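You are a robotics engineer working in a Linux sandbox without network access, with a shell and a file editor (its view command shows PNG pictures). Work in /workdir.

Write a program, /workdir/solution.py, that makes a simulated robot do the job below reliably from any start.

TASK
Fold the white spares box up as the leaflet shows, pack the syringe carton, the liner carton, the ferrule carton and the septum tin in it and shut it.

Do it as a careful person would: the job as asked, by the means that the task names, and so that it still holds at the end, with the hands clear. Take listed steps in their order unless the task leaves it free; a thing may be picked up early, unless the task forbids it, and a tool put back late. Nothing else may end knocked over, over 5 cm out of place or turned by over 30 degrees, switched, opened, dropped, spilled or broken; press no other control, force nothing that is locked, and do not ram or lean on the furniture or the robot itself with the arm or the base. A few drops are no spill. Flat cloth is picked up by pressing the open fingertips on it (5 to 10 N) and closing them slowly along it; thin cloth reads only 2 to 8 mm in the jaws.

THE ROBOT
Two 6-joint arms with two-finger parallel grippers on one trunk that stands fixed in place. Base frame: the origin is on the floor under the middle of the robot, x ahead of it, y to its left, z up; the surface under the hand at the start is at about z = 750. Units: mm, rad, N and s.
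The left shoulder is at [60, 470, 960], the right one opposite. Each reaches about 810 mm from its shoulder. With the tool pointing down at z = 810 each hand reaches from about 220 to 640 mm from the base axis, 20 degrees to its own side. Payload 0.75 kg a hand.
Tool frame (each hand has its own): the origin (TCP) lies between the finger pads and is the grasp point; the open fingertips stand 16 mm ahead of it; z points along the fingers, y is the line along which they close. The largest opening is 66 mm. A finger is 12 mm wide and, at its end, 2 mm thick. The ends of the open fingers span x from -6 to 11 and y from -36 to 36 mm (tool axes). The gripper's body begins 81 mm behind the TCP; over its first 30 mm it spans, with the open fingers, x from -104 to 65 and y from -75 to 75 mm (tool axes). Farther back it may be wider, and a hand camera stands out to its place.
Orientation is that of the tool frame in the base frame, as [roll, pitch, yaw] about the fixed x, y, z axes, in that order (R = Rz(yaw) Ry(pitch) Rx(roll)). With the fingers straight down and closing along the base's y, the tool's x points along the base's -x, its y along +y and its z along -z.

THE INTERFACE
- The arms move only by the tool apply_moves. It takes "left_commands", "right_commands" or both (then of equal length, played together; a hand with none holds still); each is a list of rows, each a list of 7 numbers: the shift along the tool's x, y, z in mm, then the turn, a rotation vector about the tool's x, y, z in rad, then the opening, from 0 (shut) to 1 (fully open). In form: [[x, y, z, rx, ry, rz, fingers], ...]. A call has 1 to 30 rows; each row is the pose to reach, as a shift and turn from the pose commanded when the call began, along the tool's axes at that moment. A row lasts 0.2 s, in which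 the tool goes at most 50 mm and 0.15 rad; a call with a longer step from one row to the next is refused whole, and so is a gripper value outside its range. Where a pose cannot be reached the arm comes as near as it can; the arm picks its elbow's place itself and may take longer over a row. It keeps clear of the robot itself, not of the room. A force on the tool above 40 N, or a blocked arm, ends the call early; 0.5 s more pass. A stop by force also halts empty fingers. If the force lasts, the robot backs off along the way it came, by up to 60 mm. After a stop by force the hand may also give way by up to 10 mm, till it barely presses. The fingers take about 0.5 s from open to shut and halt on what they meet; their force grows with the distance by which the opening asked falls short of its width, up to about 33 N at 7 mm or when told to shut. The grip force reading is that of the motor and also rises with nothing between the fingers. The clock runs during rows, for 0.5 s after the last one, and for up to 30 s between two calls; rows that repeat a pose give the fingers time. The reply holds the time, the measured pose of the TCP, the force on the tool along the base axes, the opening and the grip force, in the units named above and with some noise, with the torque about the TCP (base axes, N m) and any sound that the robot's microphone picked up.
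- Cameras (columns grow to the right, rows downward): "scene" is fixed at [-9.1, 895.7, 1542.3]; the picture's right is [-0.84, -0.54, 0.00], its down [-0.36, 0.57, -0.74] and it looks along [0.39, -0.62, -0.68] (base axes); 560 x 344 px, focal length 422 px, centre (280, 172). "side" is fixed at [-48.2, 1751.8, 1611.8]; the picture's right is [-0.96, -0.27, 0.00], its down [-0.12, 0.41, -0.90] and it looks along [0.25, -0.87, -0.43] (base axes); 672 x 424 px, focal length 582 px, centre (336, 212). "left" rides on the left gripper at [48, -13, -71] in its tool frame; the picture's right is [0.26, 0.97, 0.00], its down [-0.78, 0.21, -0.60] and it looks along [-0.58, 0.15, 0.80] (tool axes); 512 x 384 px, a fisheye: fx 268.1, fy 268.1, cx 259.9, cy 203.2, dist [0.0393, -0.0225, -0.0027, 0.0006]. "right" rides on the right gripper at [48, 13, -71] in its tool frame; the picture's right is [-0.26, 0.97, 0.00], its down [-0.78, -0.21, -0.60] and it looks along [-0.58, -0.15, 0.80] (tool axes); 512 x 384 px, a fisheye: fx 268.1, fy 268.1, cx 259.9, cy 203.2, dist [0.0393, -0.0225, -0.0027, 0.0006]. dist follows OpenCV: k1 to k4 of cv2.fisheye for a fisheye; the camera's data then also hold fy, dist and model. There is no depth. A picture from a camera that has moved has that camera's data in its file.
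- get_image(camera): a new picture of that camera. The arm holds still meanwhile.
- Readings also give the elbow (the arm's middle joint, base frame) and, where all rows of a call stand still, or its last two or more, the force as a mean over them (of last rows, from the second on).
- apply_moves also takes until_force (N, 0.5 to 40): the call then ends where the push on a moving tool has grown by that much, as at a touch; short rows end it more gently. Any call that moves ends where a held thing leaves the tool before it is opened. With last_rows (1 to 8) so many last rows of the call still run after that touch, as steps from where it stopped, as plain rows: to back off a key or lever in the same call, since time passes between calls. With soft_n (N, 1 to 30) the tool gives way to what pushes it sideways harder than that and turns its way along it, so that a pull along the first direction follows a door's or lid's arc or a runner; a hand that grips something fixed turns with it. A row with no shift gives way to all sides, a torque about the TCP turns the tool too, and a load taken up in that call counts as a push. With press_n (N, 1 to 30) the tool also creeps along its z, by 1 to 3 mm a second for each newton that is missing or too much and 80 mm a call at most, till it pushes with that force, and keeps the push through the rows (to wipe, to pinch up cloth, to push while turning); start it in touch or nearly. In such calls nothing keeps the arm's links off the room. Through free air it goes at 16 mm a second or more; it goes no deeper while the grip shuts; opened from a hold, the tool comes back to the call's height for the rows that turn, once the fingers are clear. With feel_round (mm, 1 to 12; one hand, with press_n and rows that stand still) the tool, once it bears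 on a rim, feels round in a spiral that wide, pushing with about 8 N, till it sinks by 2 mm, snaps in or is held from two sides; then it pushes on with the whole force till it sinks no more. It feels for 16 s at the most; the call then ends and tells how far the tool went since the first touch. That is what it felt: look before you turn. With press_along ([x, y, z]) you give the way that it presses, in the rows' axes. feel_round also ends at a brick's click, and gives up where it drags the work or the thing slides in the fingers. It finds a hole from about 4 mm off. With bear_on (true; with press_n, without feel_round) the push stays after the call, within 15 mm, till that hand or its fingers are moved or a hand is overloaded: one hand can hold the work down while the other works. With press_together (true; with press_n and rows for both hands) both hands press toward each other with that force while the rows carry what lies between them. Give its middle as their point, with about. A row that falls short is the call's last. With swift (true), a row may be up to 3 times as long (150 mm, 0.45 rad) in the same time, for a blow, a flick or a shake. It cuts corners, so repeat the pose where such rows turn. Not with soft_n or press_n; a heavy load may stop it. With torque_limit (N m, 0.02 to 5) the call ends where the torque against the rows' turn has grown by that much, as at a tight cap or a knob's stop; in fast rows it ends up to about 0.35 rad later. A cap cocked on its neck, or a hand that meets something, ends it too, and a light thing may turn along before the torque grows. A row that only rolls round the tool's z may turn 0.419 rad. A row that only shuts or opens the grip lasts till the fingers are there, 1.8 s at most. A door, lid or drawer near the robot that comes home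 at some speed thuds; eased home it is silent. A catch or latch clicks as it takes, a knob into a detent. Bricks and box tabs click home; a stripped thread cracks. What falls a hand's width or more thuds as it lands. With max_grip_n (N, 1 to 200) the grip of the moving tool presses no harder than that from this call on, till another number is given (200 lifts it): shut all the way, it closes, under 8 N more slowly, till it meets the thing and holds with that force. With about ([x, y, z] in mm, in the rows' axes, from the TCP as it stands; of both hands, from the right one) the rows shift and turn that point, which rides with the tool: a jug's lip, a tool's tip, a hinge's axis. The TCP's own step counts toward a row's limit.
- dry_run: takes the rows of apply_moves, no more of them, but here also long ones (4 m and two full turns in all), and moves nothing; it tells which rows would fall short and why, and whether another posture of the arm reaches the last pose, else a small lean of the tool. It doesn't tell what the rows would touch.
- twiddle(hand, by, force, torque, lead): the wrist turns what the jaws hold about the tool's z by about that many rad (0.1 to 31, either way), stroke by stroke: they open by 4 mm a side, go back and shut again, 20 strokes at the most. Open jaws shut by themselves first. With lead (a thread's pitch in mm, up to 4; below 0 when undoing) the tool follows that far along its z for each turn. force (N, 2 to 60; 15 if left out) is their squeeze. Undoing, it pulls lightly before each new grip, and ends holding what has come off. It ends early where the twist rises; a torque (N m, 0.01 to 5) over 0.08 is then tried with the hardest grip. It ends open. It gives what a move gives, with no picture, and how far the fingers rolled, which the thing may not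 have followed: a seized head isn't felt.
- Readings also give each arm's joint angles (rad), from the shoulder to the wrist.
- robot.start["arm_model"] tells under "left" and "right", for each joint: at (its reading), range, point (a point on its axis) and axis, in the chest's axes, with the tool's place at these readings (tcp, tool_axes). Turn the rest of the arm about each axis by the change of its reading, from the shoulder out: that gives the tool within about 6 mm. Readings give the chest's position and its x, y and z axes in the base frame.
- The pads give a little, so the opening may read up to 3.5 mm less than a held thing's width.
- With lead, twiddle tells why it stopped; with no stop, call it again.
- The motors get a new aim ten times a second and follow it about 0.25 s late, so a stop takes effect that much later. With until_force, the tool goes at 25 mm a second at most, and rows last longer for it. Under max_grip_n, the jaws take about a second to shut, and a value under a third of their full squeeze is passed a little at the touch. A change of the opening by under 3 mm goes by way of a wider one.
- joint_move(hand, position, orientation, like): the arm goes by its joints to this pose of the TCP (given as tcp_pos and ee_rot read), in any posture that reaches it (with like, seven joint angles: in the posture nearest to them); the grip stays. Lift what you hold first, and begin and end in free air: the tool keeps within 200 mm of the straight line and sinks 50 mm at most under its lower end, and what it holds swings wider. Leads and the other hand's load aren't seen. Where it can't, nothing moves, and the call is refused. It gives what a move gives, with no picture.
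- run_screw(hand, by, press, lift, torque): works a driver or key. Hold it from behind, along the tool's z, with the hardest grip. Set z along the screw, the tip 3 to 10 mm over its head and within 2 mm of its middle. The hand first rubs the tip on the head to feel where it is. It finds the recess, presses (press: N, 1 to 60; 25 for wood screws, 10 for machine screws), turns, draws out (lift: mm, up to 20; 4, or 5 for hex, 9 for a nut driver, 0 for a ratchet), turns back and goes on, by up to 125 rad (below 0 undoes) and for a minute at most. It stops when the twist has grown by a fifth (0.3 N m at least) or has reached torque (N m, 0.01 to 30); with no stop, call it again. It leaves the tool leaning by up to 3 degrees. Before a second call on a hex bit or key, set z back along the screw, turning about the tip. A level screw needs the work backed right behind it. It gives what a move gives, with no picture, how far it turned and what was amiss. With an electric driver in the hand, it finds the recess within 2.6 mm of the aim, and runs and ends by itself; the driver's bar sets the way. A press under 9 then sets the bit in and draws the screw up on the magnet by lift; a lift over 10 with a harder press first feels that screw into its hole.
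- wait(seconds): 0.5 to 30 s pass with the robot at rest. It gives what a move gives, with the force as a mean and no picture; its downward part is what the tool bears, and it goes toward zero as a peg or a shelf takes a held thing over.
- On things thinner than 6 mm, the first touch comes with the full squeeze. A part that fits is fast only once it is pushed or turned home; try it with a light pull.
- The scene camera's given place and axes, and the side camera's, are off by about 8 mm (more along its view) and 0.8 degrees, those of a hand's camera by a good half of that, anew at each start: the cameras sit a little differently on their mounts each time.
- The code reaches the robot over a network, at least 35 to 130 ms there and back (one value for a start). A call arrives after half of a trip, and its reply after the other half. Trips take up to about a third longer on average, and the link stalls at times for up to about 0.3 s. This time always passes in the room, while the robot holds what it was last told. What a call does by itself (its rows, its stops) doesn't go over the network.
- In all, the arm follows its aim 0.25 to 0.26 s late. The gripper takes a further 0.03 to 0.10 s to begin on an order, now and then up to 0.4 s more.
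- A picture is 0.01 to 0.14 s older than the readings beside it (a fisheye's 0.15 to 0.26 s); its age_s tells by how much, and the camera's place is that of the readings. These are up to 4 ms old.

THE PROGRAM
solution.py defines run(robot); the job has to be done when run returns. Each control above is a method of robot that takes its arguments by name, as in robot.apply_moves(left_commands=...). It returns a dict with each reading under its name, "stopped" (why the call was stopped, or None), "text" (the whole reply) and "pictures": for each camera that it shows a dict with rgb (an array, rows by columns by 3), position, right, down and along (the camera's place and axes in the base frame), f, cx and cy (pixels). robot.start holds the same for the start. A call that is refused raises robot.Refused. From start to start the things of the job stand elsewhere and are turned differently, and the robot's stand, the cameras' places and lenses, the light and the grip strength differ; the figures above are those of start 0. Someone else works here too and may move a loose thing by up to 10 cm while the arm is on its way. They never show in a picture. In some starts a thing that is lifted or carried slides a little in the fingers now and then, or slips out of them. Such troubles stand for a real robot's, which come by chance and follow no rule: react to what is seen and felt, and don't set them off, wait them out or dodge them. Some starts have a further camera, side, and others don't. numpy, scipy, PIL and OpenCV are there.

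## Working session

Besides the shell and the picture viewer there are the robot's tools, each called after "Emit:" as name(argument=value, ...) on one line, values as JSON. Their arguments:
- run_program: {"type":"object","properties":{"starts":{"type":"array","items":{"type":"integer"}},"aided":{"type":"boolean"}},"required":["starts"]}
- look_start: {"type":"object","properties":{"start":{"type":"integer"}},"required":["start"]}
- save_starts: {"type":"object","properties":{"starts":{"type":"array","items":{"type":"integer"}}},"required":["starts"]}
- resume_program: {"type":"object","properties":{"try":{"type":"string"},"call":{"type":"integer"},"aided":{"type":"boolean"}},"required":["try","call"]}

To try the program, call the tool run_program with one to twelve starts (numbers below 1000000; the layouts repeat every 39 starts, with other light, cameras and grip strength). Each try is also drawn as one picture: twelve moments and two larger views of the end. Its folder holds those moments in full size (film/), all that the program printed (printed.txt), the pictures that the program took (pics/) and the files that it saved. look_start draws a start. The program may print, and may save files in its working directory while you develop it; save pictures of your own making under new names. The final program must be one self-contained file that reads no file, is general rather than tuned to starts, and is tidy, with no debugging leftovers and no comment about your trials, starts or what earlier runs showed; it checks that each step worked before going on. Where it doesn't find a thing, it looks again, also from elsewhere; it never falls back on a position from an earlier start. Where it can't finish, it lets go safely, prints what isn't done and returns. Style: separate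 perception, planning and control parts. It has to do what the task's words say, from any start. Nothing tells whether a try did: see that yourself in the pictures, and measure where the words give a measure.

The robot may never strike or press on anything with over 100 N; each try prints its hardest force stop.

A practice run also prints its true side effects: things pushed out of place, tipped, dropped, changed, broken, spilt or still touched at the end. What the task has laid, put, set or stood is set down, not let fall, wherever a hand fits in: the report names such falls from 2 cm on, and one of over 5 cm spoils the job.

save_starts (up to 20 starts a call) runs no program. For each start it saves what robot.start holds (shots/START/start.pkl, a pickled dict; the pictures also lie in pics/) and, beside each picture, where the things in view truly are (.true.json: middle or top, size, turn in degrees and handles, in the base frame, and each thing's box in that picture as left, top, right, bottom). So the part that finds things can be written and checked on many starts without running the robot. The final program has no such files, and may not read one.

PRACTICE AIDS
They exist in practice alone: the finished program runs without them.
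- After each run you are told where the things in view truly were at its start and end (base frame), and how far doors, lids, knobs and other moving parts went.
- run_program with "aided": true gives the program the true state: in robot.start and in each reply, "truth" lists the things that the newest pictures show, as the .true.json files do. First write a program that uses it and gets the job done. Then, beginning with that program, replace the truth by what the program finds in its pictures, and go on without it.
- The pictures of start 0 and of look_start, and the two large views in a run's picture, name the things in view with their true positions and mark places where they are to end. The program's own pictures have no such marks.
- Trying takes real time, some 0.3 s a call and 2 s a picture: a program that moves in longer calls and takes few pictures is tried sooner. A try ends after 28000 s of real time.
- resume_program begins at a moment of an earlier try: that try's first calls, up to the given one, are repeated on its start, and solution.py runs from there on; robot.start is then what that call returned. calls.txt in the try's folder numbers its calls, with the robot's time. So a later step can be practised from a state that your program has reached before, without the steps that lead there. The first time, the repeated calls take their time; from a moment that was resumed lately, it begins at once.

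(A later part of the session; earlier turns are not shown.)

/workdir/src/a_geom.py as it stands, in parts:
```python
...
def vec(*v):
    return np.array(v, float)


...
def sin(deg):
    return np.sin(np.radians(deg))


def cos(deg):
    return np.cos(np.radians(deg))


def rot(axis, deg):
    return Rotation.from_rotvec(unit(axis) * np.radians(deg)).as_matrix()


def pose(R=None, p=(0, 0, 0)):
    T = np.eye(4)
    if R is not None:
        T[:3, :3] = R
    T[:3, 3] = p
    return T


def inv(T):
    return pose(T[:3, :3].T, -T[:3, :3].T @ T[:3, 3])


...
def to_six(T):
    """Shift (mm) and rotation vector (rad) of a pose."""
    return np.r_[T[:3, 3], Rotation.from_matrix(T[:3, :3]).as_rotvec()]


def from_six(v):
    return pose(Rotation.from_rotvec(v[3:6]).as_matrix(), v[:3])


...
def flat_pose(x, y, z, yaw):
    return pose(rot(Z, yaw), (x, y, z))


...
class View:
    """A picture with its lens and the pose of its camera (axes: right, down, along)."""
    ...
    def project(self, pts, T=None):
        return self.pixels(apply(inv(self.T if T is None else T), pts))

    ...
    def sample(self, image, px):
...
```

View /workdir/v/a.png

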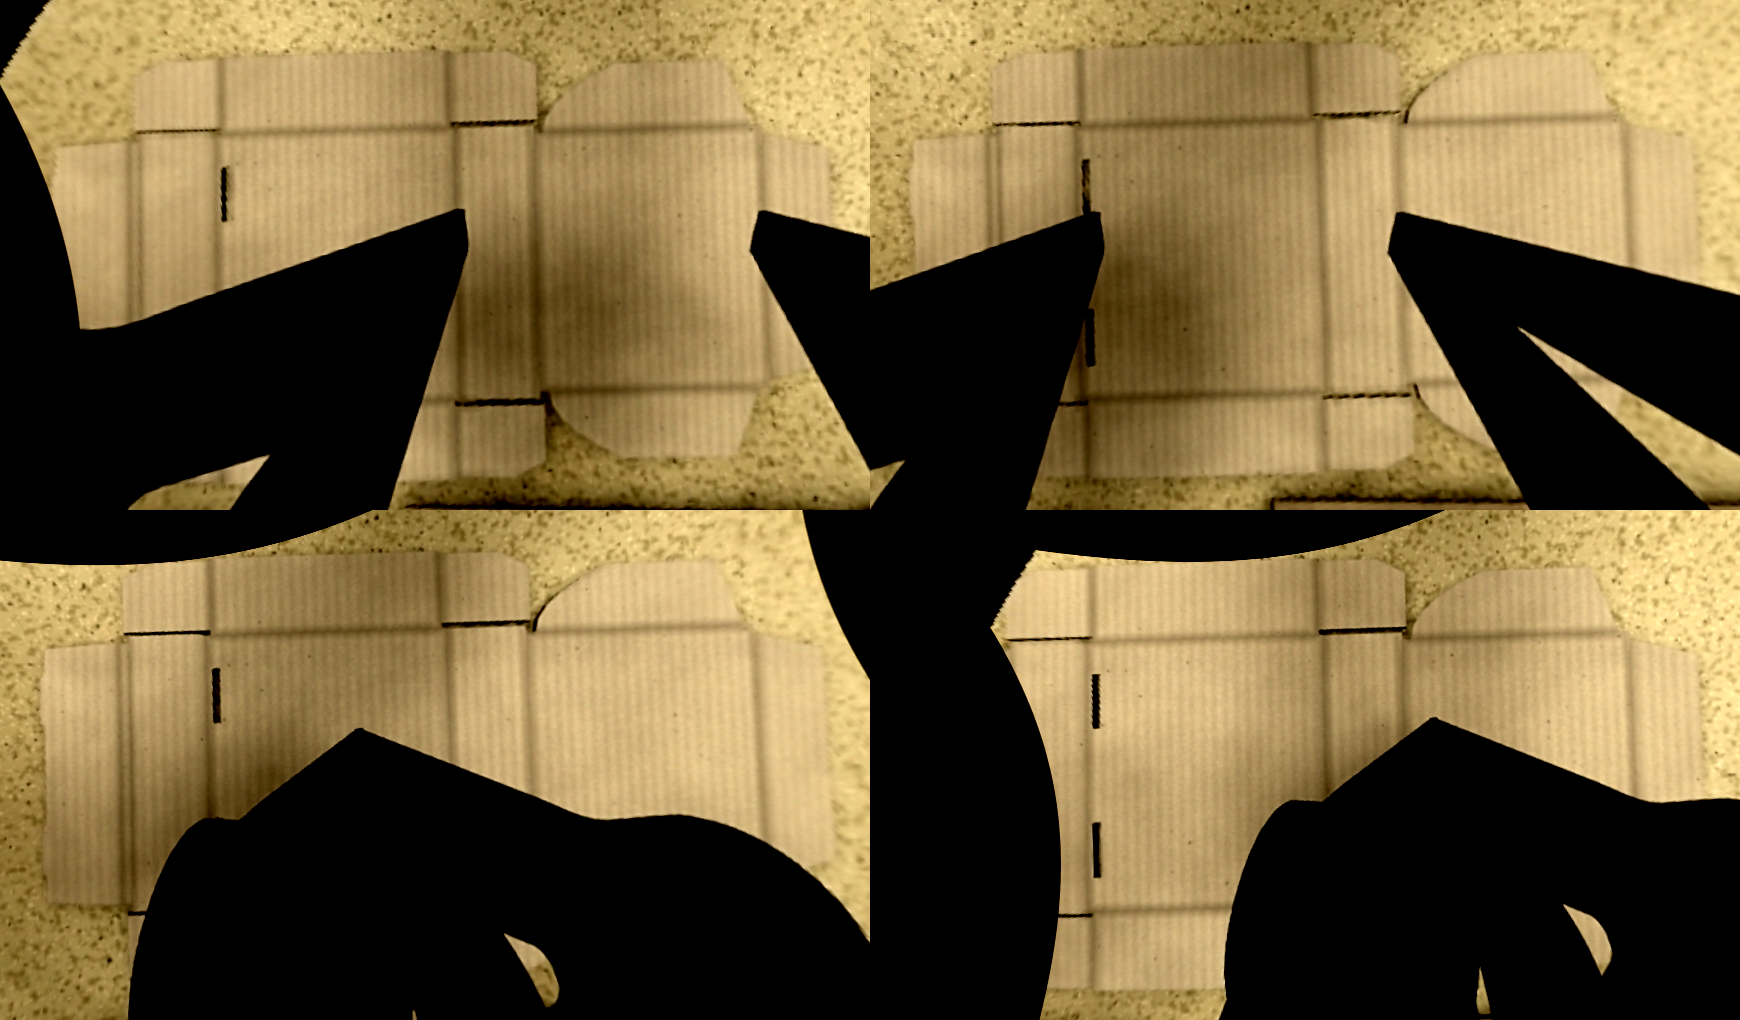

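```bash
cd /workdir; cat > fit0.py <<'E'
import sys,pickle
exec(open('src/a_geom.py').read())
from PIL import Image
L=pickle.load(open('runs/003_start0/log.pkl','rb'))
B=flat_pose(412.3,257.3,750,0.25)
lines=[((sx*91.5,-74),(sx*91.5,74)) for sx in(-1,1)]+[((-28,-81.5),(28,-81.5)),((-88,81.5),(88,81.5)),((-85,135),(85,135)),((-78,288),(78,288))]
lines+=[((sx*96,sy*78),(sx*142,sy*78)) for sx in(-1,1) for sy in (-1,1)]+[((sx*87.5,145),(sx*87.5,280)) for sx in(-1,1)]
segs=[]
for a,b in lines:
    a,b=np.r_[a,2.8],np.r_[b,2.8];n=max(1,int(np.linalg.norm(b-a)/22))
    for i in range(n): segs.append((a+(b-a)*i/n,a+(b-a)*(i+1)/n))
segs=np.array(segs)
def fit(v):
    g=np.log(v.rgb.astype(np.float32).mean(2)+5); dark=ndimage.binary_dilation(ndimage.binary_opening(v.rgb.max(2)<70,iterations=2),iterations=3).astype(np.float32)
    C=inv(B)@v.T
    for W in (14,8,4,3):
        d=segs[:,1]-segs[:,0];n=np.cross(d,Z);n/=np.linalg.norm(n,axis=1)[:,None]
        off=np.arange(-W-8,W+8.1,.25)
        P=segs[:,0,None,None]+d[:,None,None]*np.linspace(0,1,10)[None,:,None,None]+n[:,None,None]*off[None,None,:,None]
        px=v.project(P,C);ok=(v.sample(1-dark,px)>.99).all((1,2))
        prof=v.sample(g,px).mean(1);r=ndimage.gaussian_filter1d(prof,8,order=2,axis=1)[:,32:-32]
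        o=off[32:-32][r.argmax(1)];mid=segs.mean(1);tgt=v.project(mid+n*o[:,None],C)
        t=v.project(mid+n*o[:,None]+d*.01,C)-tgt;nn=np.c_[-t[:,1],t[:,0]];nn/=np.linalg.norm(nn,axis=1)[:,None]
        f=lambda x:((v.project(mid,C@from_six(x))-tgt)*nn).sum(1)[ok]
        s=least_squares(f,np.zeros(6),loss='cauchy',f_scale=W/5,x_scale=[1,1,1,.01,.01,.01]);C=C@from_six(s.x)
    e=to_six(inv(v.T)@B@C)
    print(ok.sum(),np.median(abs(s.fun)).round(2),e[:3].round(1),np.degrees(e[3:]).round(1))
    return C,dark
s=3
ys=np.arange(-210,350,1/s);xs=np.arange(-160,160,1/s)
P=np.stack(np.broadcast_arrays(xs[:,None],ys[None,:],2.8),-1)
acc=0;wt=0
for i in range(1,7):
    v=View(L[i]['pictures']['left']);C,dark=fit(v)
    px=v.project(P,C);im=v.sample(v.rgb,px).astype(float);m=v.sample(1-dark,px)>.99
    w=m*(200/np.linalg.norm(P-C[:3,3],axis=-1))**8
    acc=acc+im*w[...,None];wt=wt+w
im=acc/(wt[...,None]+1e-9)
im=np.clip((im-120)*2.4,0,255).astype(np.uint8).copy()
for y in range(-200,350,10):
    for x in range(-150,160,10):
        c=(255,0,0) if x%50==0 and y%50==0 else (0,0,255)
        cv2.circle(im,((y+210)*s,(x+160)*s),2 if c[0] else 1,c,-1)
Image.fromarray(im).save('v/a.png')
E
python3 fit0.py
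```

```text
38 0.18 [ 1.1  2.3 -3.2] [ 0.9 -0.6  1.4]
40 0.22 [-0.3  6.4 -1.1] [ 1.4 -0.1  1.8]
30 0.17 [ 0.9  4.1 -1.5] [ 1.1 -0.3  1.7]
27 0.14 [0.2 3.3 0.8] [0.8 0.2 2. ]
33 0.14 [ 0.2  4.  -2.5] [ 1.3 -0.5  1.6]
29 0.23 [-0.1  2.5 -3.9] [ 1.  -0.6  1.4]
```

View /workdir/v/a.png

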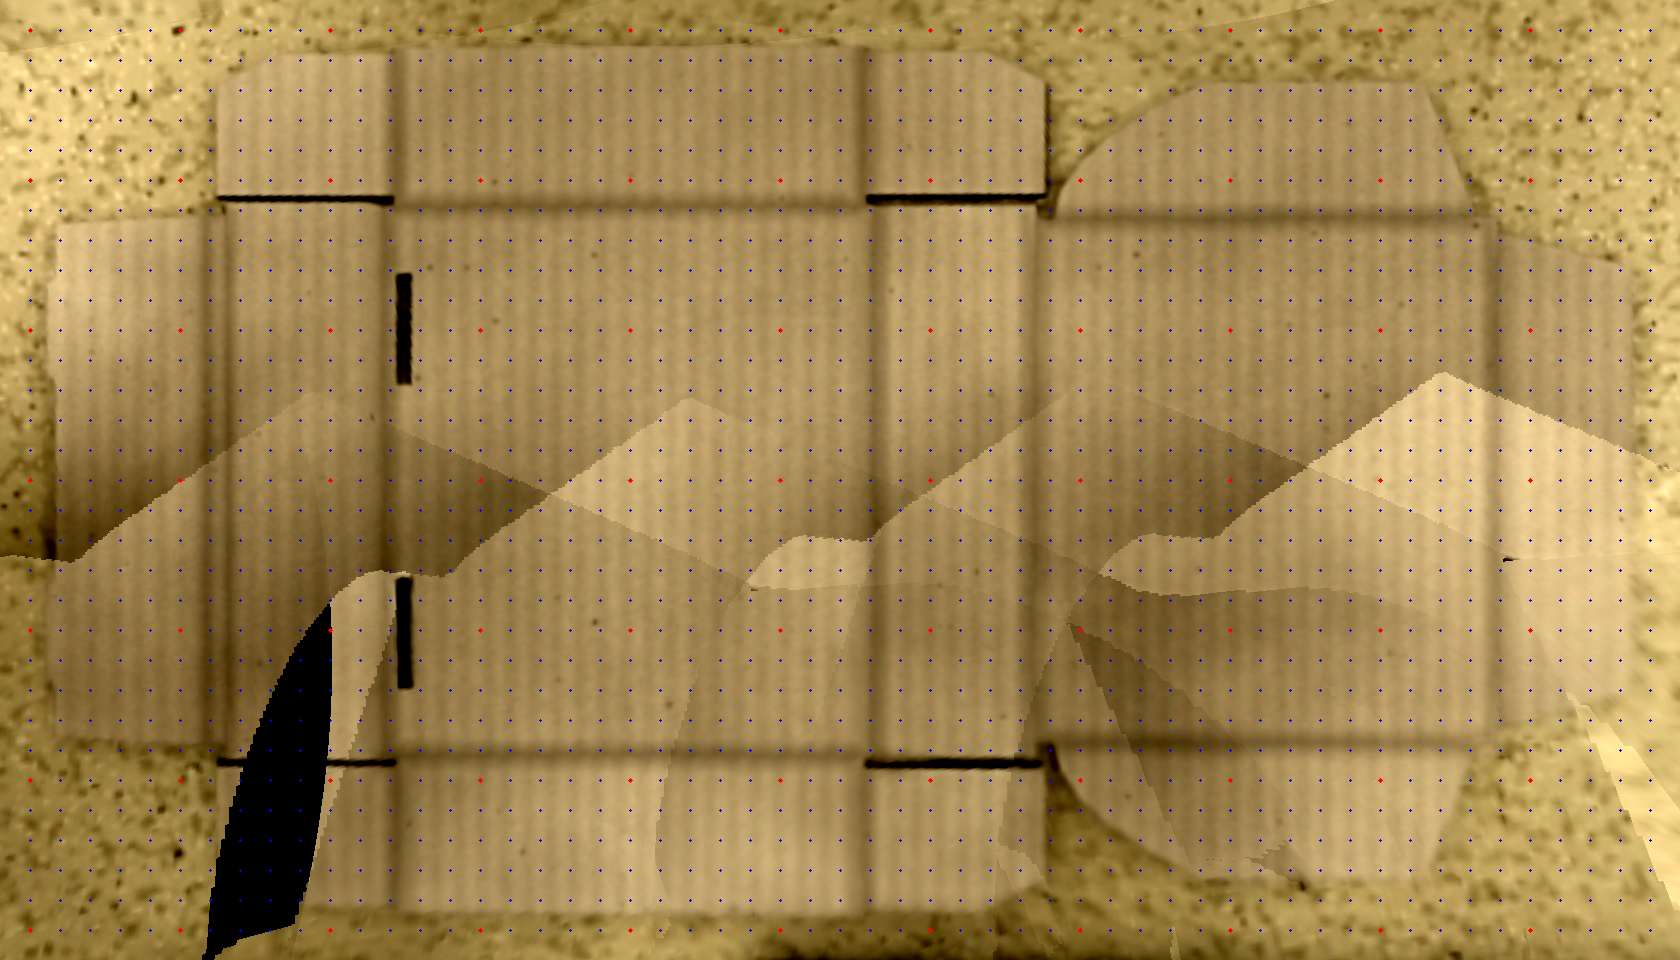

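```bash
cd /workdir; cat > src/b_kin.py <<'E'


# =====================================================================================
# Kinematics of one arm
# =====================================================================================

UPPER_ARM, ELBOW_OFFSET, FOREARM, WRIST_TO_TCP = 300.0, 60.0, 300.0, 199.8
TIP = 16.0          # the fingertips' place along the tool's z
FULL_OPENING = 66.0


def _ry(a):
    c, s = np.cos(a), np.sin(a)
    return np.array([[c, 0, s], [0, 1, 0], [-s, 0, c]])


def _rz(a):
    c, s = np.cos(a), np.sin(a)
    return np.array([[c, -s, 0], [s, c, 0], [0, 0, 1]])


class Chain:
    """Six joints (rad): waist, shoulder, elbow, forearm roll, wrist pitch, wrist roll."""

    USED = [0, 1, 3, 4, 5, 6]

    def __init__(self, start, side):
        model = start["arm_model"][side]
        self.shoulder = np.add(start["chest position"], model["point"][1])
        self.limits = np.array(model["range"])[self.USED]
        mirror = np.sign(model["axis"][0][2])
        self.sign = vec(mirror, 1, 1, mirror, 1, mirror)

    def frames(self, q):
        """Elbow, wrist and the turn of every link."""
        a = q * self.sign
        R0 = _rz(a[0])
        R1 = R0 @ _ry(a[1])
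        R2 = R1 @ _ry(a[2])
        R3 = R2 @ _rz(a[3])
        R4 = R3 @ _ry(a[4])
        elbow = self.shoulder + R1 @ vec(ELBOW_OFFSET, 0, UPPER_ARM)
        return elbow, elbow + FOREARM * R2[:, 2], (R0, R1, R2, R3, R4, R4 @ _rz(a[5]))

    def forward(self, q):
        _, wrist, turns = self.frames(q)
        return pose(turns[5], wrist + WRIST_TO_TCP * turns[5][:, 2])

    def jacobian(self, q, point):
        """Speed of a point of the hand (3 rows) and of its turn (3 rows) for each joint."""
        elbow, wrist, turns = self.frames(q)
        axes = np.array([R[:, k] for R, k in zip(turns, (2, 1, 1, 2, 1, 2))]) * self.sign[:, None]
        pivots = np.array([self.shoulder, self.shoulder, elbow, wrist, wrist, wrist])
        return np.vstack([np.cross(axes, point - pivots).T, axes.T])

    def inverse(self, T, near):
        """The joints for a pose, in the posture nearest to the given one; None out of reach."""
        w = T[:3, 3] - WRIST_TO_TCP * T[:3, 2] - self.shoulder
        heading, r = np.arctan2(w[1], w[0]), np.hypot(w[0], w[1])
        upper, d = np.hypot(UPPER_ARM, ELBOW_OFFSET), np.linalg.norm(w)
        if d > upper + FOREARM - 1:
            return None
        skew = np.arctan2(ELBOW_OFFSET, UPPER_ARM)
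        shoulder = np.arctan2(r, w[2]) - np.arccos((upper**2 + d * d - FOREARM**2) / (2 * upper * d)) - skew
        elbow = np.arccos((d * d - upper**2 - FOREARM**2) / (2 * upper * FOREARM)) + skew
        M = (_rz(heading) @ _ry(shoulder + elbow)).T @ T[:3, :3]
        options = []
        for s in (1, -1):
            a = vec(heading, shoulder, elbow, np.arctan2(s * M[1, 2], s * M[0, 2]),
                    s * np.arccos(np.clip(M[2, 2], -1, 1)), np.arctan2(s * M[2, 1], -s * M[2, 0]))
            q = a * self.sign
            options.append(near + (q - near + np.pi) % (2 * np.pi) - np.pi)
        return min(options, key=lambda q: np.abs(q - near).sum())

    def margin(self, q):
        """How far (rad) the joints keep from their limits."""
        if q is None:
            return -1.0
        return float(np.min(np.minimum(q - self.limits[:, 0], self.limits[:, 1] - q)))
E
cat > exp/e1.py <<'E'

import pickle,time
def tool(tip,yaw=0,pitch=0,roll=0):
    R=rot(Z,yaw)@rot(Y,pitch)@rot(X,roll)@np.diag([-1.,1,-1])
    return pose(R,np.array(tip,float)-TIP*R[:,2])
class A:
    def __init__(s,robot,side,log):
        s.r=robot;s.side=side;s.c=Chain(robot.start,side);s.log=log
        s.cmd=pose(Rotation.from_euler('xyz',robot.start[side+'_ee_rot']).as_matrix(),robot.start[side+'_tcp_pos'])
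        s.q=np.array(robot.start[side+'_joint angles'])[Chain.USED]
    def go(s,T,g=1,step=30,hold=1):
        v=to_six(inv(s.cmd)@T);n=int(max(np.linalg.norm(v[:3])/step,np.linalg.norm(v[3:])/(.1*step/30)))+1
        n=min(n,28)
        rows=[list(v*k/n)+[g] for k in range(1,n+1)];rows+=[rows[-1]]*hold
        qs=[]
        for r in rows:
            s.q=s.c.inverse(s.cmd@from_six(np.array(r[:6])),s.q);qs.append(s.q)
        r=s.r.apply_moves(**{s.side+'_commands':rows});s.cmd=T
        s.log.append(('move',s.side,T,qs,r))
        if r['stopped']:print(r['stopped'])
        return r
    def pic(s,cam=None):
        r=s.r.get_image(camera=cam or s.side);s.log.append(('pic',cam or s.side,r));return r
def run(robot):
    t0=time.time();print(t0)
    log=[];L=A(robot,'left',log);R=A(robot,'right',log)
    b=[t for t in robot.start['truth'] if t['name']=='white spares box'][0]
    c=np.array(b['centre']);rng=np.random.default_rng(1)
    log.append(('start',robot.start))
    for i in range(22):
        while 1:
            T=tool(c+[rng.uniform(-50,50),rng.uniform(-100,120),rng.uniform(70,130)],rng.uniform(-110,70),rng.uniform(-10,30),rng.uniform(-25,25))
            if L.c.margin(L.c.inverse(T,L.q))>.2:break
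        L.go(T,hold=2);L.pic()
        if i%2==0:
            for k in range(3):
                L.go(pose(None,rng.normal(0,5,3))@L.cmd,step=5)
    L.go(tool([380,100,900],0));
    R.go(tool([380,-80,930],90,-50),1);R.pic();L.go(L.cmd,0);R.pic()
    L.go(tool([380,100,900],-90),0);R.pic();L.go(L.cmd,1);R.pic()
    pickle.dump(log,open('log.pkl','wb'));print(time.time()-t0)
E
cat src/a_geom.py src/b_kin.py exp/e1.py > solution.py
```

```text
(no output)
```

Emit:
run_program(starts=[0,3,5], aided=true)

```text
start 0: the program ran to its end; ended at 127 s after 86 calls; force stops 0; side effects: none; picture: runs/004_start0/film.png
truly, at the start (base frame, mm): white spares box middle [412.0, 257.0, 751.0], turned 0.0 degrees; syringe carton middle [466.0, -183.0, 764.0], turned -121.0 degrees; white spares box inside top [412.0, 259.0, 753.0], turned 0.0 degrees; liner carton middle [404.0, -131.0, 763.0], turned -126.0 degrees; ferrule carton middle [351.0, -59.0, 763.0], turned -119.0 degrees; septum tin middle [304.0, -132.0, 764.0], turned -123.0 degrees; grey picking tray middle [392.0, -135.0, 756.0], turned -123.0 degrees; white spares box left side middle [294.0, 257.0, 751.0], turned to 0.0 degrees (shut 90.0, open 0.0); white spares box front wall middle [413.0, 149.0, 751.0], turned to -0.0 degrees (shut 90.0, open 0.0); white spares box left front ear middle [295.0, 149.0, 751.0], turned to -0.0 degrees (shut 90.0, open 0.0); white spares box wall top middle [413.0, 119.0, 751.0], turned to -0.0 degrees (shut 90.0, open 0.0); white spares box inner wall middle [413.0, 90.0, 751.0], turned to -0.0 degrees (shut 90.0, open 0.0); white spares box back wall middle [412.0, 366.0, 751.0], turned to -0.0 degrees (shut 90.0, open 0.0); white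 spares box left back ear middle [294.0, 364.0, 751.0], turned to 0.0 degrees (shut 90.0, open 0.0); headspace cap middle [605.0, -64.0, 821.0], turned -90.0 degrees; white spares box right side middle [530.0, 258.0, 751.0], turned to 0.0 degrees (shut 90.0, open 0.0)
truly, at the end (base frame, mm): white spares box middle [412.0, 257.0, 751.0], turned 0.0 degrees; syringe carton middle [466.0, -183.0, 764.0], turned -121.0 degrees; white spares box inside top [412.0, 259.0, 753.0], turned 0.0 degrees; liner carton middle [404.0, -131.0, 763.0], turned -126.0 degrees; ferrule carton middle [351.0, -59.0, 763.0], turned -119.0 degrees; septum tin middle [304.0, -132.0, 764.0], turned -123.0 degrees; white spares box wall top middle [413.0, 119.0, 751.0], turned to -0.0 degrees (shut 90.0, open 0.0); white spares box inner wall middle [413.0, 90.0, 751.0], turned to -0.0 degrees (shut 90.0, open 0.0); white spares box front wall middle [413.0, 149.0, 751.0], turned to -0.0 degrees (shut 90.0, open 0.0); white spares box left front ear middle [295.0, 149.0, 751.0], turned to -0.0 degrees (shut 90.0, open 0.0); grey picking tray middle [392.0, -135.0, 756.0], turned -123.0 degrees; white spares box right front ear middle [531.0, 150.0, 751.0], turned to -0.0 degrees (shut 90.0, open 0.0); white spares box left side middle [294.0, 257.0, 751.0], turned to 0.0 degrees (shut 90.0, open 0.0); headspace cap middle [605.0, 40.0, 821.0], turned -90.0 degrees; vial cap middle [604.0, 100.0, 782.0], turned -90.0 degrees; headspace cap middle [605.0, -64.0, 821.0], turned -90.0 degrees
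truly, parts that move: white spares box left side turns from 90 (shut) to 0 (open) degrees: 0 at the start, 0 to 0 on the way, 0 at the end; white spares box front wall turns from 90 (shut) to 0 (open) degrees: -0 at the start, -0 to -0 on the way, -0 at the end; white spares box left front ear turns from 90 (shut) to 0 (open) degrees: -0 at the start, -0 to -0 on the way, -0 at the end; white spares box wall top turns from 90 (shut) to 0 (open) degrees: -0 at the start, -0 to -0 on the way, -0 at the end; white spares box inner wall turns from 90 (shut) to 0 (open) degrees: -0 at the start, -0 to -0 on the way, -0 at the end; white spares box back wall turns from 90 (shut) to 0 (open) degrees: -0 at the start, -0 to -0 on the way, -0 at the end; white spares box left back ear turns from 90 (shut) to 0 (open) degrees: 0 at the start, 0 to 0 on the way, 0 at the end; white spares box right side turns from 90 (shut) to 0 (open) degrees: 0 at the start, 0 to 0 on the way, 0 at the end
1797961569.2863386
166.1585409641266

start 3: the program ran to its end; ended at 131 s after 86 calls; force stops 0; side effects: none; picture: runs/004_start3/film.png
truly, at the start (base frame, mm): white spares box middle [389.0, 211.0, 751.0], turned -4.0 degrees; syringe carton middle [431.0, -115.0, 764.0], turned -83.0 degrees; white spares box inside top [389.0, 213.0, 753.0], turned -4.0 degrees; liner carton middle [350.0, -112.0, 763.0], turned -88.0 degrees; ferrule carton middle [264.0, -87.0, 763.0], turned -81.0 degrees; septum tin middle [271.0, -173.0, 764.0], turned -85.0 degrees; white spares box front wall middle [381.0, 103.0, 751.0], turned to -0.0 degrees (shut 90.0, open 0.0); white spares box left front ear middle [264.0, 112.0, 751.0], turned to -0.0 degrees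 (shut 90.0, open 0.0); white spares box wall top middle [379.0, 74.0, 751.0], turned to -0.0 degrees (shut 90.0, open 0.0); white spares box left side middle [271.0, 219.0, 751.0], turned to 0.0 degrees (shut 90.0, open 0.0); white spares box inner wall middle [377.0, 44.0, 751.0], turned to -0.0 degrees (shut 90.0, open 0.0); grey picking tray middle [343.0, -122.0, 756.0], turned -85.0 degrees; white spares box right front ear middle [499.0, 96.0, 751.0], turned to -0.0 degrees (shut 90.0, open 0.0); white spares box right side middle [507.0, 204.0, 751.0], turned to 0.0 degrees (shut 90.0, open 0.0); white spares box back wall middle [396.0, 319.0, 751.0], turned to -0.0 degrees (shut 90.0, open 0.0); white spares box left back ear middle [278.0, 327.0, 751.0], turned to 0.0 degrees (shut 90.0, open 0.0)
truly, at the end (base frame, mm): white spares box middle [389.0, 211.0, 751.0], turned -4.0 degrees; syringe carton middle [431.0, -115.0, 764.0], turned -83.0 degrees; white spares box inside top [389.0, 213.0, 753.0], turned -4.0 degrees; liner carton middle [350.0, -112.0, 763.0], turned -88.0 degrees; ferrule carton middle [264.0, -87.0, 763.0], turned -81.0 degrees; septum tin middle [271.0, -173.0, 764.0], turned -85.0 degrees; white spares box front wall middle [381.0, 103.0, 751.0], turned to -0.0 degrees (shut 90.0, open 0.0); white spares box wall top middle [379.0, 74.0, 751.0], turned to -0.0 degrees (shut 90.0, open 0.0); white spares box inner wall middle [377.0, 44.0, 751.0], turned to -0.0 degrees (shut 90.0, open 0.0); white spares box left front ear middle [264.0, 112.0, 751.0], turned to -0.0 degrees (shut 90.0, open 0.0); white spares box right front ear middle [499.0, 96.0, 751.0], turned to -0.0 degrees (shut 90.0, open 0.0); grey picking tray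 middle [343.0, -122.0, 756.0], turned -85.0 degrees; white spares box left side middle [271.0, 219.0, 751.0], turned to 0.0 degrees (shut 90.0, open 0.0); white spares box right side middle [507.0, 204.0, 751.0], turned to 0.0 degrees (shut 90.0, open 0.0); vial cap middle [604.0, 107.0, 782.0], turned -90.0 degrees; headspace cap middle [605.0, -114.0, 821.0], turned -90.0 degrees
truly, parts that move: white spares box front wall turns from 90 (shut) to 0 (open) degrees: -0 at the start, -0 to -0 on the way, -0 at the end; white spares box left front ear turns from 90 (shut) to 0 (open) degrees: -0 at the start, -0 to -0 on the way, -0 at the end; white spares box wall top turns from 90 (shut) to 0 (open) degrees: -0 at the start, -0 to -0 on the way, -0 at the end; white spares box left side turns from 90 (shut) to 0 (open) degrees: 0 at the start, 0 to 0 on the way, 0 at the end; white spares box inner wall turns from 90 (shut) to 0 (open) degrees: -0 at the start, -0 to -0 on the way, -0 at the end; white spares box right front ear turns from 90 (shut) to 0 (open) degrees: -0 at the start, -0 to -0 on the way, -0 at the end; white spares box right side turns from 90 (shut) to 0 (open) degrees: 0 at the start, 0 to 0 on the way, 0 at the end; white spares box back wall turns from 90 (shut) to 0 (open) degrees: -0 at the start, -0 to -0 on the way, -0 at the end
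1797961569.3335187
168.1560411453247

start 5: the program ran to its end; ended at 129 s after 86 calls; force stops 0; side effects: none; picture: runs/004_start5/film.png
truly, at the start (base frame, mm): white spares box middle [435.0, 283.0, 751.0], turned 15.0 degrees; syringe carton middle [495.0, -16.0, 764.0], turned -12.0 degrees; white spares box inside top [434.0, 284.0, 753.0], turned 15.0 degrees; liner carton middle [466.0, -92.0, 763.0], turned -17.0 degrees; ferrule carton middle [415.0, -166.0, 763.0], turned -10.0 degrees; septum tin middle [500.0, -186.0, 764.0], turned -14.0 degrees; white spares box left front ear middle [349.0, 148.0, 751.0], turned to -0.0 degrees (shut 90.0, open 0.0); white spares box left side middle [321.0, 252.0, 751.0], turned to 0.0 degrees (shut 90.0, open 0.0); white spares box front wall middle [463.0, 178.0, 751.0], turned to -0.0 degrees (shut 90.0, open 0.0); white spares box wall top middle [471.0, 150.0, 751.0], turned to -0.0 degrees (shut 90.0, open 0.0); white spares box inner wall middle [479.0, 121.0, 751.0], turned to -0.0 degrees (shut 90.0, open 0.0); grey picking tray middle [474.0, -102.0, 756.0], turned -14.0 degrees; white spares box left back ear middle [293.0, 356.0, 751.0], turned to 0.0 degrees (shut 90.0, open 0.0); white spares box back wall middle [406.0, 387.0, 751.0], turned to -0.0 degrees (shut 90.0, open 0.0); white spares box right front ear middle [577.0, 210.0, 751.0], turned to -0.0 degrees (shut 90.0, open 0.0); white spares box right side middle [549.0, 314.0, 751.0], turned to 0.0 degrees (shut 90.0, open 0.0)
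truly, at the end (base frame, mm): white spares box middle [435.0, 283.0, 751.0], turned 15.0 degrees; syringe carton middle [495.0, -16.0, 764.0], turned -12.0 degrees; white spares box inside top [434.0, 284.0, 753.0], turned 15.0 degrees; liner carton middle [466.0, -92.0, 763.0], turned -17.0 degrees; ferrule carton middle [415.0, -166.0, 763.0], turned -10.0 degrees; septum tin middle [500.0, -186.0, 764.0], turned -14.0 degrees; white spares box left front ear middle [349.0, 148.0, 751.0], turned to -0.0 degrees (shut 90.0, open 0.0); white spares box inner wall middle [479.0, 121.0, 751.0], turned to -0.0 degrees (shut 90.0, open 0.0); white spares box wall top middle [471.0, 150.0, 751.0], turned to -0.0 degrees (shut 90.0, open 0.0); white spares box front wall middle [463.0, 178.0, 751.0], turned to -0.0 degrees (shut 90.0, open 0.0); grey picking tray middle [474.0, -102.0, 756.0], turned -14.0 degrees; white spares box left side middle [321.0, 252.0, 751.0], turned to 0.0 degrees (shut 90.0, open 0.0); white spares box right front ear middle [577.0, 210.0, 751.0], turned to -0.0 degrees (shut 90.0, open 0.0); headspace cap middle [655.0, 40.0, 821.0], turned -90.0 degrees; vial cap middle [654.0, 100.0, 782.0], turned -90.0 degrees; headspace cap middle [655.0, -64.0, 821.0], turned -90.0 degrees
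truly, parts that move: white spares box left front ear turns from 90 (shut) to 0 (open) degrees: -0 at the start, -0 to -0 on the way, -0 at the end; white spares box left side turns from 90 (shut) to 0 (open) degrees: 0 at the start, 0 to 0 on the way, 0 at the end; white spares box front wall turns from 90 (shut) to 0 (open) degrees: -0 at the start, -0 to -0 on the way, -0 at the end; white spares box wall top turns from 90 (shut) to 0 (open) degrees: -0 at the start, -0 to -0 on the way, -0 at the end; white spares box inner wall turns from 90 (shut) to 0 (open) degrees: -0 at the start, -0 to -0 on the way, -0 at the end; white spares box left back ear turns from 90 (shut) to 0 (open) degrees: 0 at the start, 0 to 0 on the way, 0 at the end; white spares box back wall turns from 90 (shut) to 0 (open) degrees: -0 at the start, -0 to -0 on the way, -0 at the end; white spares box right front ear turns from 90 (shut) to 0 (open) degrees: -0 at the start, -0 to -0 on the way, -0 at the end
1797961568.511368
169.0409836769104
```

```bash
cd /workdir; cat > an1.py <<'E'
import sys,pickle
exec(open('src/a_geom.py').read());exec(open('src/b_kin.py').read())
np.set_printoptions(suppress=True,linewidth=200)
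from PIL import Image
for s in (0,3,5):
    log=pickle.load(open(f'runs/004_start{s}/log.pkl','rb'));st=log[0][1];c=Chain(st,'left')
    prev=np.array(st['left_joint angles'])[Chain.USED];E=[];D=[]
    for e in log[1:]:
        if e[0]=='move' and e[1]=='left':
            q=np.array(e[4]['left_joint angles'])[Chain.USED];qc=e[3][-1]
            T=pose(Rotation.from_euler('xyz',e[4]['left_ee_rot']).as_matrix(),e[4]['left_tcp_pos'])
            if s==0 and len(E)<22:print(((qc-prev)*1000).round(0),'err',((q-qc)*1000).round(0),'fk',(T[:3,3]-c.forward(q)[:3,3]).round(1),'xyz',(T[:3,3]-e[2][:3,3]).round(1),np.round(e[4]['left_wrist_force']),e[4]['clock'])
            E.append(q-qc);D.append(qc-prev);prev=qc
    E=np.array(E)*1000;D=np.array(D)*1000
    for j in range(6):
        print(s,j,'pos',E[D[:,j]>60,j].mean().round(1),E[D[:,j]>60,j].std().round(1),'neg',E[D[:,j]<-60,j].mean().round(1),E[D[:,j]<-60,j].std().round(1))
ims=[e[2]['pictures']['right']['rgb'] for e in log if e[0]=='pic' and e[1]=='right']
Image.fromarray(np.vstack([np.hstack(ims[:2]),np.hstack(ims[2:])])).rotate(180).resize((1536,1152),Image.LANCZOS).save('v/a.png')
E
python3 an1.py
```

```text
[-454.  109.  479.   83. -652.  556.] err [  2.  -9.  -8.  13.   4. -16.] fk [-0.1  0.3  0.4] xyz [ 2.4 -3.1  5.6] [ 2. -2.  6.] 3.2
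[ -6. -13.  12.   0.   1.  -6.] err [  3.   4. -10.  13.   3. -10.] fk [-0.2  0.7  0.4] xyz [ 2.2 -3.   1.6] [ 7. -1.  1.] 4.2
[-1. -2. -8. -1. 11. -0.] err [  0.   6.  -2.  14.  -6. -12.] fk [-0.9 -0.   0.4] xyz [ 0.  -2.4 -1.2] [-0. -1. -0.] 5.1
[  5.  -4.  16.   1. -13.   4.] err [ -4.  10.  -9.  13.   5. -15.] fk [-0.3 -0.3  0.4] xyz [ 1.3 -1.1 -0.8] [ 8. -2.  1.] 6.1
[  529.   181.  -327.  -325.   113. -1622.] err [-5. -9.  2.  3.  8. -1.] fk [-0.1  0.6 -0. ] xyz [-0.1  3.1  3.3] [-9.  8.  2.] 11.9
[-398. -127.   94.  604.  212. 1674.] err [  1.  28. -12.   3.   5. -11.] fk [-0.4  0.5  0.3] xyz [ 0.2 -0.7 -7.5] [14. -6. -2.] 17.9
[-1. -8.  9. -0. -0. -1.] err [  0.  28.  -9.   5.   2. -11.] fk [-0.5  0.6  0.1] xyz [ 0.  -0.7 -8. ] [15. -6. -2.] 18.9
[  3.  37. -49.  -2.  11.   8.] err [ -3.  -9.   6.   6.  -5. -13.] fk [-0.4  0.6  0. ] xyz [-0.4  0.8  2.3] [-13.   5.  -1.] 20.2
[-16.  19. -42.  -6.  27.  -6.] err [ 3. -7.  5.  8. -4. -7.] fk [-0.1  0.5  0.5] xyz [-1.2 -1.5  2.4] [-13.   5.  -1.] 21.6
[  96.  342. -344. -206.  310. -812.] err [-5. -7.  5.  7.  1. -0.] fk [-0.1 -0.4  0.4] xyz [-0.5  0.4  2.7] [-16.   8.   1.] 24.8
[-253. -245.  346.  127. -118. -656.] err [  1.  38. -14.   4.  -2.  -2.] fk [-0.5  0.2  0.5] xyz [  0.7  -1.1 -10.4] [14. -4. -5.] 26.8
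[-12.   3. -11.  -5.  11.  -7.] err [ 2. 33. -1.  9. -1. -1.] fk [-0.1 -0.1  1. ] xyz [ -3.1  -2.1 -10.3] [ 1. -2. -8.] 28.0
[ -7.  -8.  24.  -2. -14. -10.] err [  2.  32. -13.  10.   6.  -2.] fk [-0.8  0.4 -0.3] xyz [-1.  -2.3 -8.5] [16. -3. -4.] 29.2
[ 10.   6. -29.   3.  20.  15.] err [-6. 26.  4.  7. -0. -9.] fk [-0.4  0.7 -0. ] xyz [-3.6  2.  -9.7] [-5.  1. -7.] 30.3
[ 446.  -18.   59. -684. -490. -867.] err [-0. 27. -6.  3.  0.  5.] fk [-0.3  0.6  0.5] xyz [-1.5  1.1 -9.9] [ 6. -4. -5.] 34.9
[ -34.  559. -946.  332.  994. 1645.] err [  3.   5. -17.  -1.  10.  -4.] fk [-0.4  0.1  0.7] xyz [ 0.3 -2.1  2.8] [-22.  14.   1.] 39.9
[-10. -11.  26.  -5. -16.  -9.] err [  3.  16. -27.   4.  14.   3.] fk [-0.2  0.6 -0. ] xyz [ 0.3 -2.7 -0.9] [10. -8.  2.] 41.1
[ -1. -29.  51.  -0. -23.   1.] err [  3.  46. -27.   2.  13.   0.] fk [-0.1  0.1  0.4] xyz [ -2.   -0.8 -14.6] [ 21. -16.  -4.] 42.3
[ -2.  32. -38.  -1.   5.  -2.] err [ 1. 12. -7.  3.  6.  1.] fk [-0.5  0.3 -0. ] xyz [-1.6 -0.2 -3.6] [-17.  11.  -0.] 43.4
[-104. -398.  634.  -98. -547.  457.] err [ 1. 33. -9.  9.  3. -9.] fk [-0.8  0.3  0.5] xyz [ -3.2  -1.  -11.9] [15. -9. -4.] 45.8
[   18.  -371.   612.   -45.  -455. -1142.] err [  4.  25. -12.   7.   6.  -1.] fk [-0.8 -0.   0.3] xyz [-1.4 -2.3 -5.5] [11. -6. -2.] 49.4
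[-10.   9. -12.   0.   1. -10.] err [ 6. 14.  3.  7.  3.  3.] fk [-0.1  0.5  0.1] xyz [-4.3 -0.6 -5.4] [ 0. -2. -5.] 50.4
0 0 pos -3.1 2.0 neg 1.2 1.3
0 1 pos -4.6 5.0 neg 30.4 3.7
0 2 pos -9.6 2.8 neg -1.3 6.9
0 3 pos 2.3 4.6 neg 3.8 3.9
0 4 pos 2.8 4.1 neg 2.7 3.9
0 5 pos -8.4 4.5 neg 0.7 3.1
3 0 pos -2.8 1.3 neg 2.7 1.3
3 1 pos -7.5 3.3 neg 26.6 3.3
3 2 pos -10.7 2.6 neg 1.5 5.1
3 3 pos 4.1 3.8 neg 6.2 3.2
3 4 pos -0.0 3.8 neg 6.7 3.0
3 5 pos -7.9 3.4 neg -1.6 2.8
5 0 pos -2.5 1.4 neg 2.2 1.4
5 1 pos -5.3 4.0 neg 25.0 11.0
5 2 pos -11.4 2.0 neg 2.5 3.4
5 3 pos 1.4 5.6 neg 5.8 4.8
5 4 pos 1.4 4.7 neg 6.6 4.2
5 5 pos -8.9 4.4 neg 1.3 3.0
```

View /workdir/v/a.png

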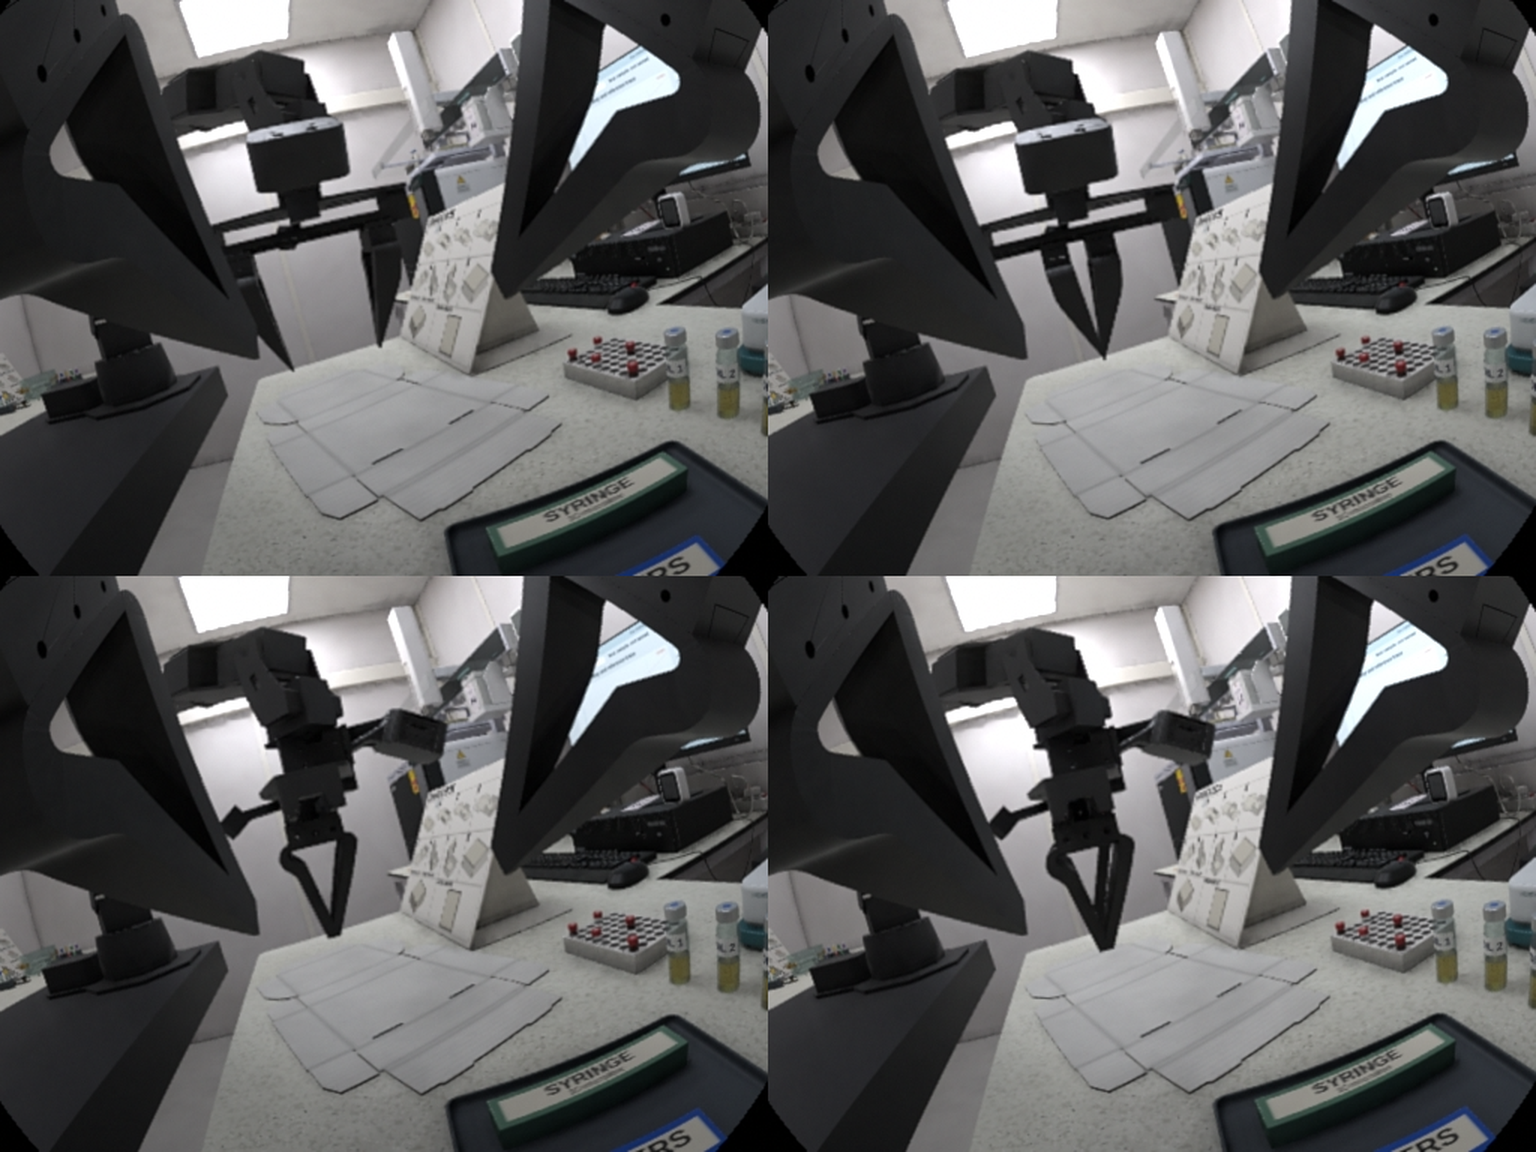

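```bash
cd /workdir; cat > an2.py <<'E'
import sys,pickle
exec(open('src/a_geom.py').read());exec(open('src/b_kin.py').read())
np.set_printoptions(suppress=True,linewidth=200)
src=open('fit0.py').read();exec(src[src.index('lines=['):src.index('s=3\n')].replace('(14,8,4,3)','(22,14,8,4,3)').replace("    print(ok.sum()","    global Q;Q=(ok.sum(),np.mean(abs(s.fun)<.6))\n    0 and print(ok.sum()"))
out={}
for s in (0,3,5):
    log=pickle.load(open(f'runs/004_start{s}/log.pkl','rb'));st=log[0][1];c=Chain(st,'left')
    t={t['name']:t for t in st['truth']};b=t['white spares box']
    B=flat_pose(b['centre'][0],b['centre'][1],750,b['yaw']);D=[]
    prev=np.array(st['left_joint angles'])[Chain.USED]
    for e in log[1:]:
        if e[0]=='move' and e[1]=='left': qc=e[3][-1];dq=qc-prev;prev=qc
        if e[0]=='pic' and e[1]=='left':
            r=e[2];v=View(r['pictures']['left']);C,_=fit(v)
            q=np.array(r['left_joint angles'])[Chain.USED]
            T=pose(Rotation.from_euler('xyz',r['left_ee_rot']).as_matrix(),r['left_tcp_pos'])
            if Q[0]>14 and Q[1]>.75:D.append(dict(q=q,qc=qc,dq=dq,T=T,V=v.T,C=C,B=B,Q=Q))
    out[s]=(c.shoulder,D);print(s,len(D))
    if s==3:
      for d in D:
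        M=inv(d['T'])@d['V'];Tt=d['B']@d['C']@inv(M)
        print(d['Q'][0],d['q'].round(2),M[:3,3].round(1),(Tt[:3,3]-d['T'][:3,3]).round(1),np.degrees(to_six(Tt@inv(d['T']))[3:]).round(1))
pickle.dump(out,open('cal.pkl','wb'))
E
python3 an2.py
```

```text
Traceback (most recent call last):
  File "/workdir/an2.py", line 15, in <module>
    q=np.array(r['left_joint angles'])[Chain.USED]
               ~^^^^^^^^^^^^^^^^^^^^^
KeyError: 'left_joint angles'
```

```bash
cd /workdir; python3 -c "
import pickle
log=pickle.load(open('runs/004_start0/log.pkl','rb'))
print(log[2][2].keys(),log[2][2]['text'])"
sed -i "s/dq=qc-prev;prev=qc/dq=qc-prev;prev=qc;m=e[4]/; s/q=np.array(r\['left_joint/q=np.array(m['left_joint/; s/r\['left_ee_rot'\]/m['left_ee_rot']/; s/r\['left_tcp_pos'\]/m['left_tcp_pos']/" an2.py; python3 an2.py
```

```text
dict_keys(['stopped', 'text', 'taken', 'truth', 'pictures']) taken
0 19
3 19
34 [0.4  0.2  2.06 0.08 0.8  1.4 ] [ 48.4 -12.5 -71.2] [ 0.5 -2.5 -1.5] [ 0.9 -0.4  0.7]
46 [0.51 0.29 1.82 0.38 1.11 1.41] [ 48.4 -12.7 -71. ] [-1.  -2.1 -4.1] [ 1.9 -0.2  1.1]
29 [0.56 0.66 1.39 0.19 1.48 0.59] [ 48.3 -13.  -71.2] [ 0.4 -0.1 -3.3] [ 2.2 -0.2  1.3]
32 [ 0.33  0.41  1.78  0.33  1.33 -0.07] [ 48.3 -12.9 -70.9] [-1.9 -0.6 -2.2] [2.9 0.2 0.7]
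21 [ 0.76  0.44  1.73 -0.4   0.96 -0.93] [ 47.7 -12.5 -71.3] [ 4.3 -1.1 -1.7] [ 0.8 -0.7  0.8]
36 [ 0.7   1.01  0.72 -0.03  1.95  0.7 ] [ 48.4 -12.7 -70.9] [ 0.7 -1.  -2.9] [ 2.3 -1.6  1.5]
34 [ 0.61  0.59  1.48 -0.15  1.34  1.15] [ 48.5 -12.7 -70.9] [ 0.2 -1.9 -0.7] [ 1.3 -1.6  0.9]
36 [ 0.66  0.22  2.09 -0.21  0.9   0.06] [ 47.9 -13.1 -70.6] [ 1.3  0.3 -0.8] [ 0.8 -0.8  0.7]
30 [0.5  0.53 1.43 0.33 1.44 0.5 ] [ 48.3 -13.2 -70.9] [ 1.5 -0.9 -4.1] [2.3 0.7 1.3]
19 [ 0.34  0.48  1.68  0.36  1.18 -0.33] [ 48.2 -13.  -70.9] [-1.7 -0.7 -3.1] [2.4 0.5 1.1]
30 [ 0.98  0.52  1.59 -0.41  1.29  0.16] [ 47.9 -13.4 -71.2] [ 1.9  0.1 -0.5] [ 0.3 -2.1  0.7]
30 [ 0.84  0.62  1.35 -0.01  1.43  1.38] [ 48.4 -13.1 -71. ] [ 0.6 -0.7 -2.4] [ 1.2 -1.6  1.1]
31 [ 0.91  0.56  1.39 -0.29  1.34  0.33] [ 48.  -12.8 -71.2] [ 4.8 -1.  -3.3] [ 1.  -1.1  1.4]
34 [ 0.92  0.55  1.42 -0.38  1.56 -0.34] [ 47.8 -12.8 -71. ] [ 4.5 -1.9 -0.4] [ 1.5 -1.9  1.2]
27 [ 0.42  0.48  1.69  0.36  1.31 -0.43] [ 48.  -13.3 -71. ] [-2.1  0.4 -3.5] [2.8 0.1 0.9]
36 [0.62 0.86 0.84 0.13 1.82 0.58] [ 48.  -13.2 -71. ] [-0.1 -1.1 -3.8] [ 2.4 -0.9  1.7]
30 [0.54 0.35 1.91 0.03 0.99 0.  ] [ 48.4 -13.2 -70.8] [ 0.2  0.3 -2.3] [ 1.4 -0.6  0.8]
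23 [ 0.78  0.4   1.82 -0.42  1.23 -0.7 ] [ 47.9 -12.7 -71.1] [1.6 0.4 0.2] [ 1.1 -2.3  0.3]
42 [ 0.95  0.65  1.36 -0.21  1.49  0.74] [ 48.2 -12.9 -71.2] [ 0.4  0.5 -2.1] [ 0.9 -2.4  1.1]
5 15
```

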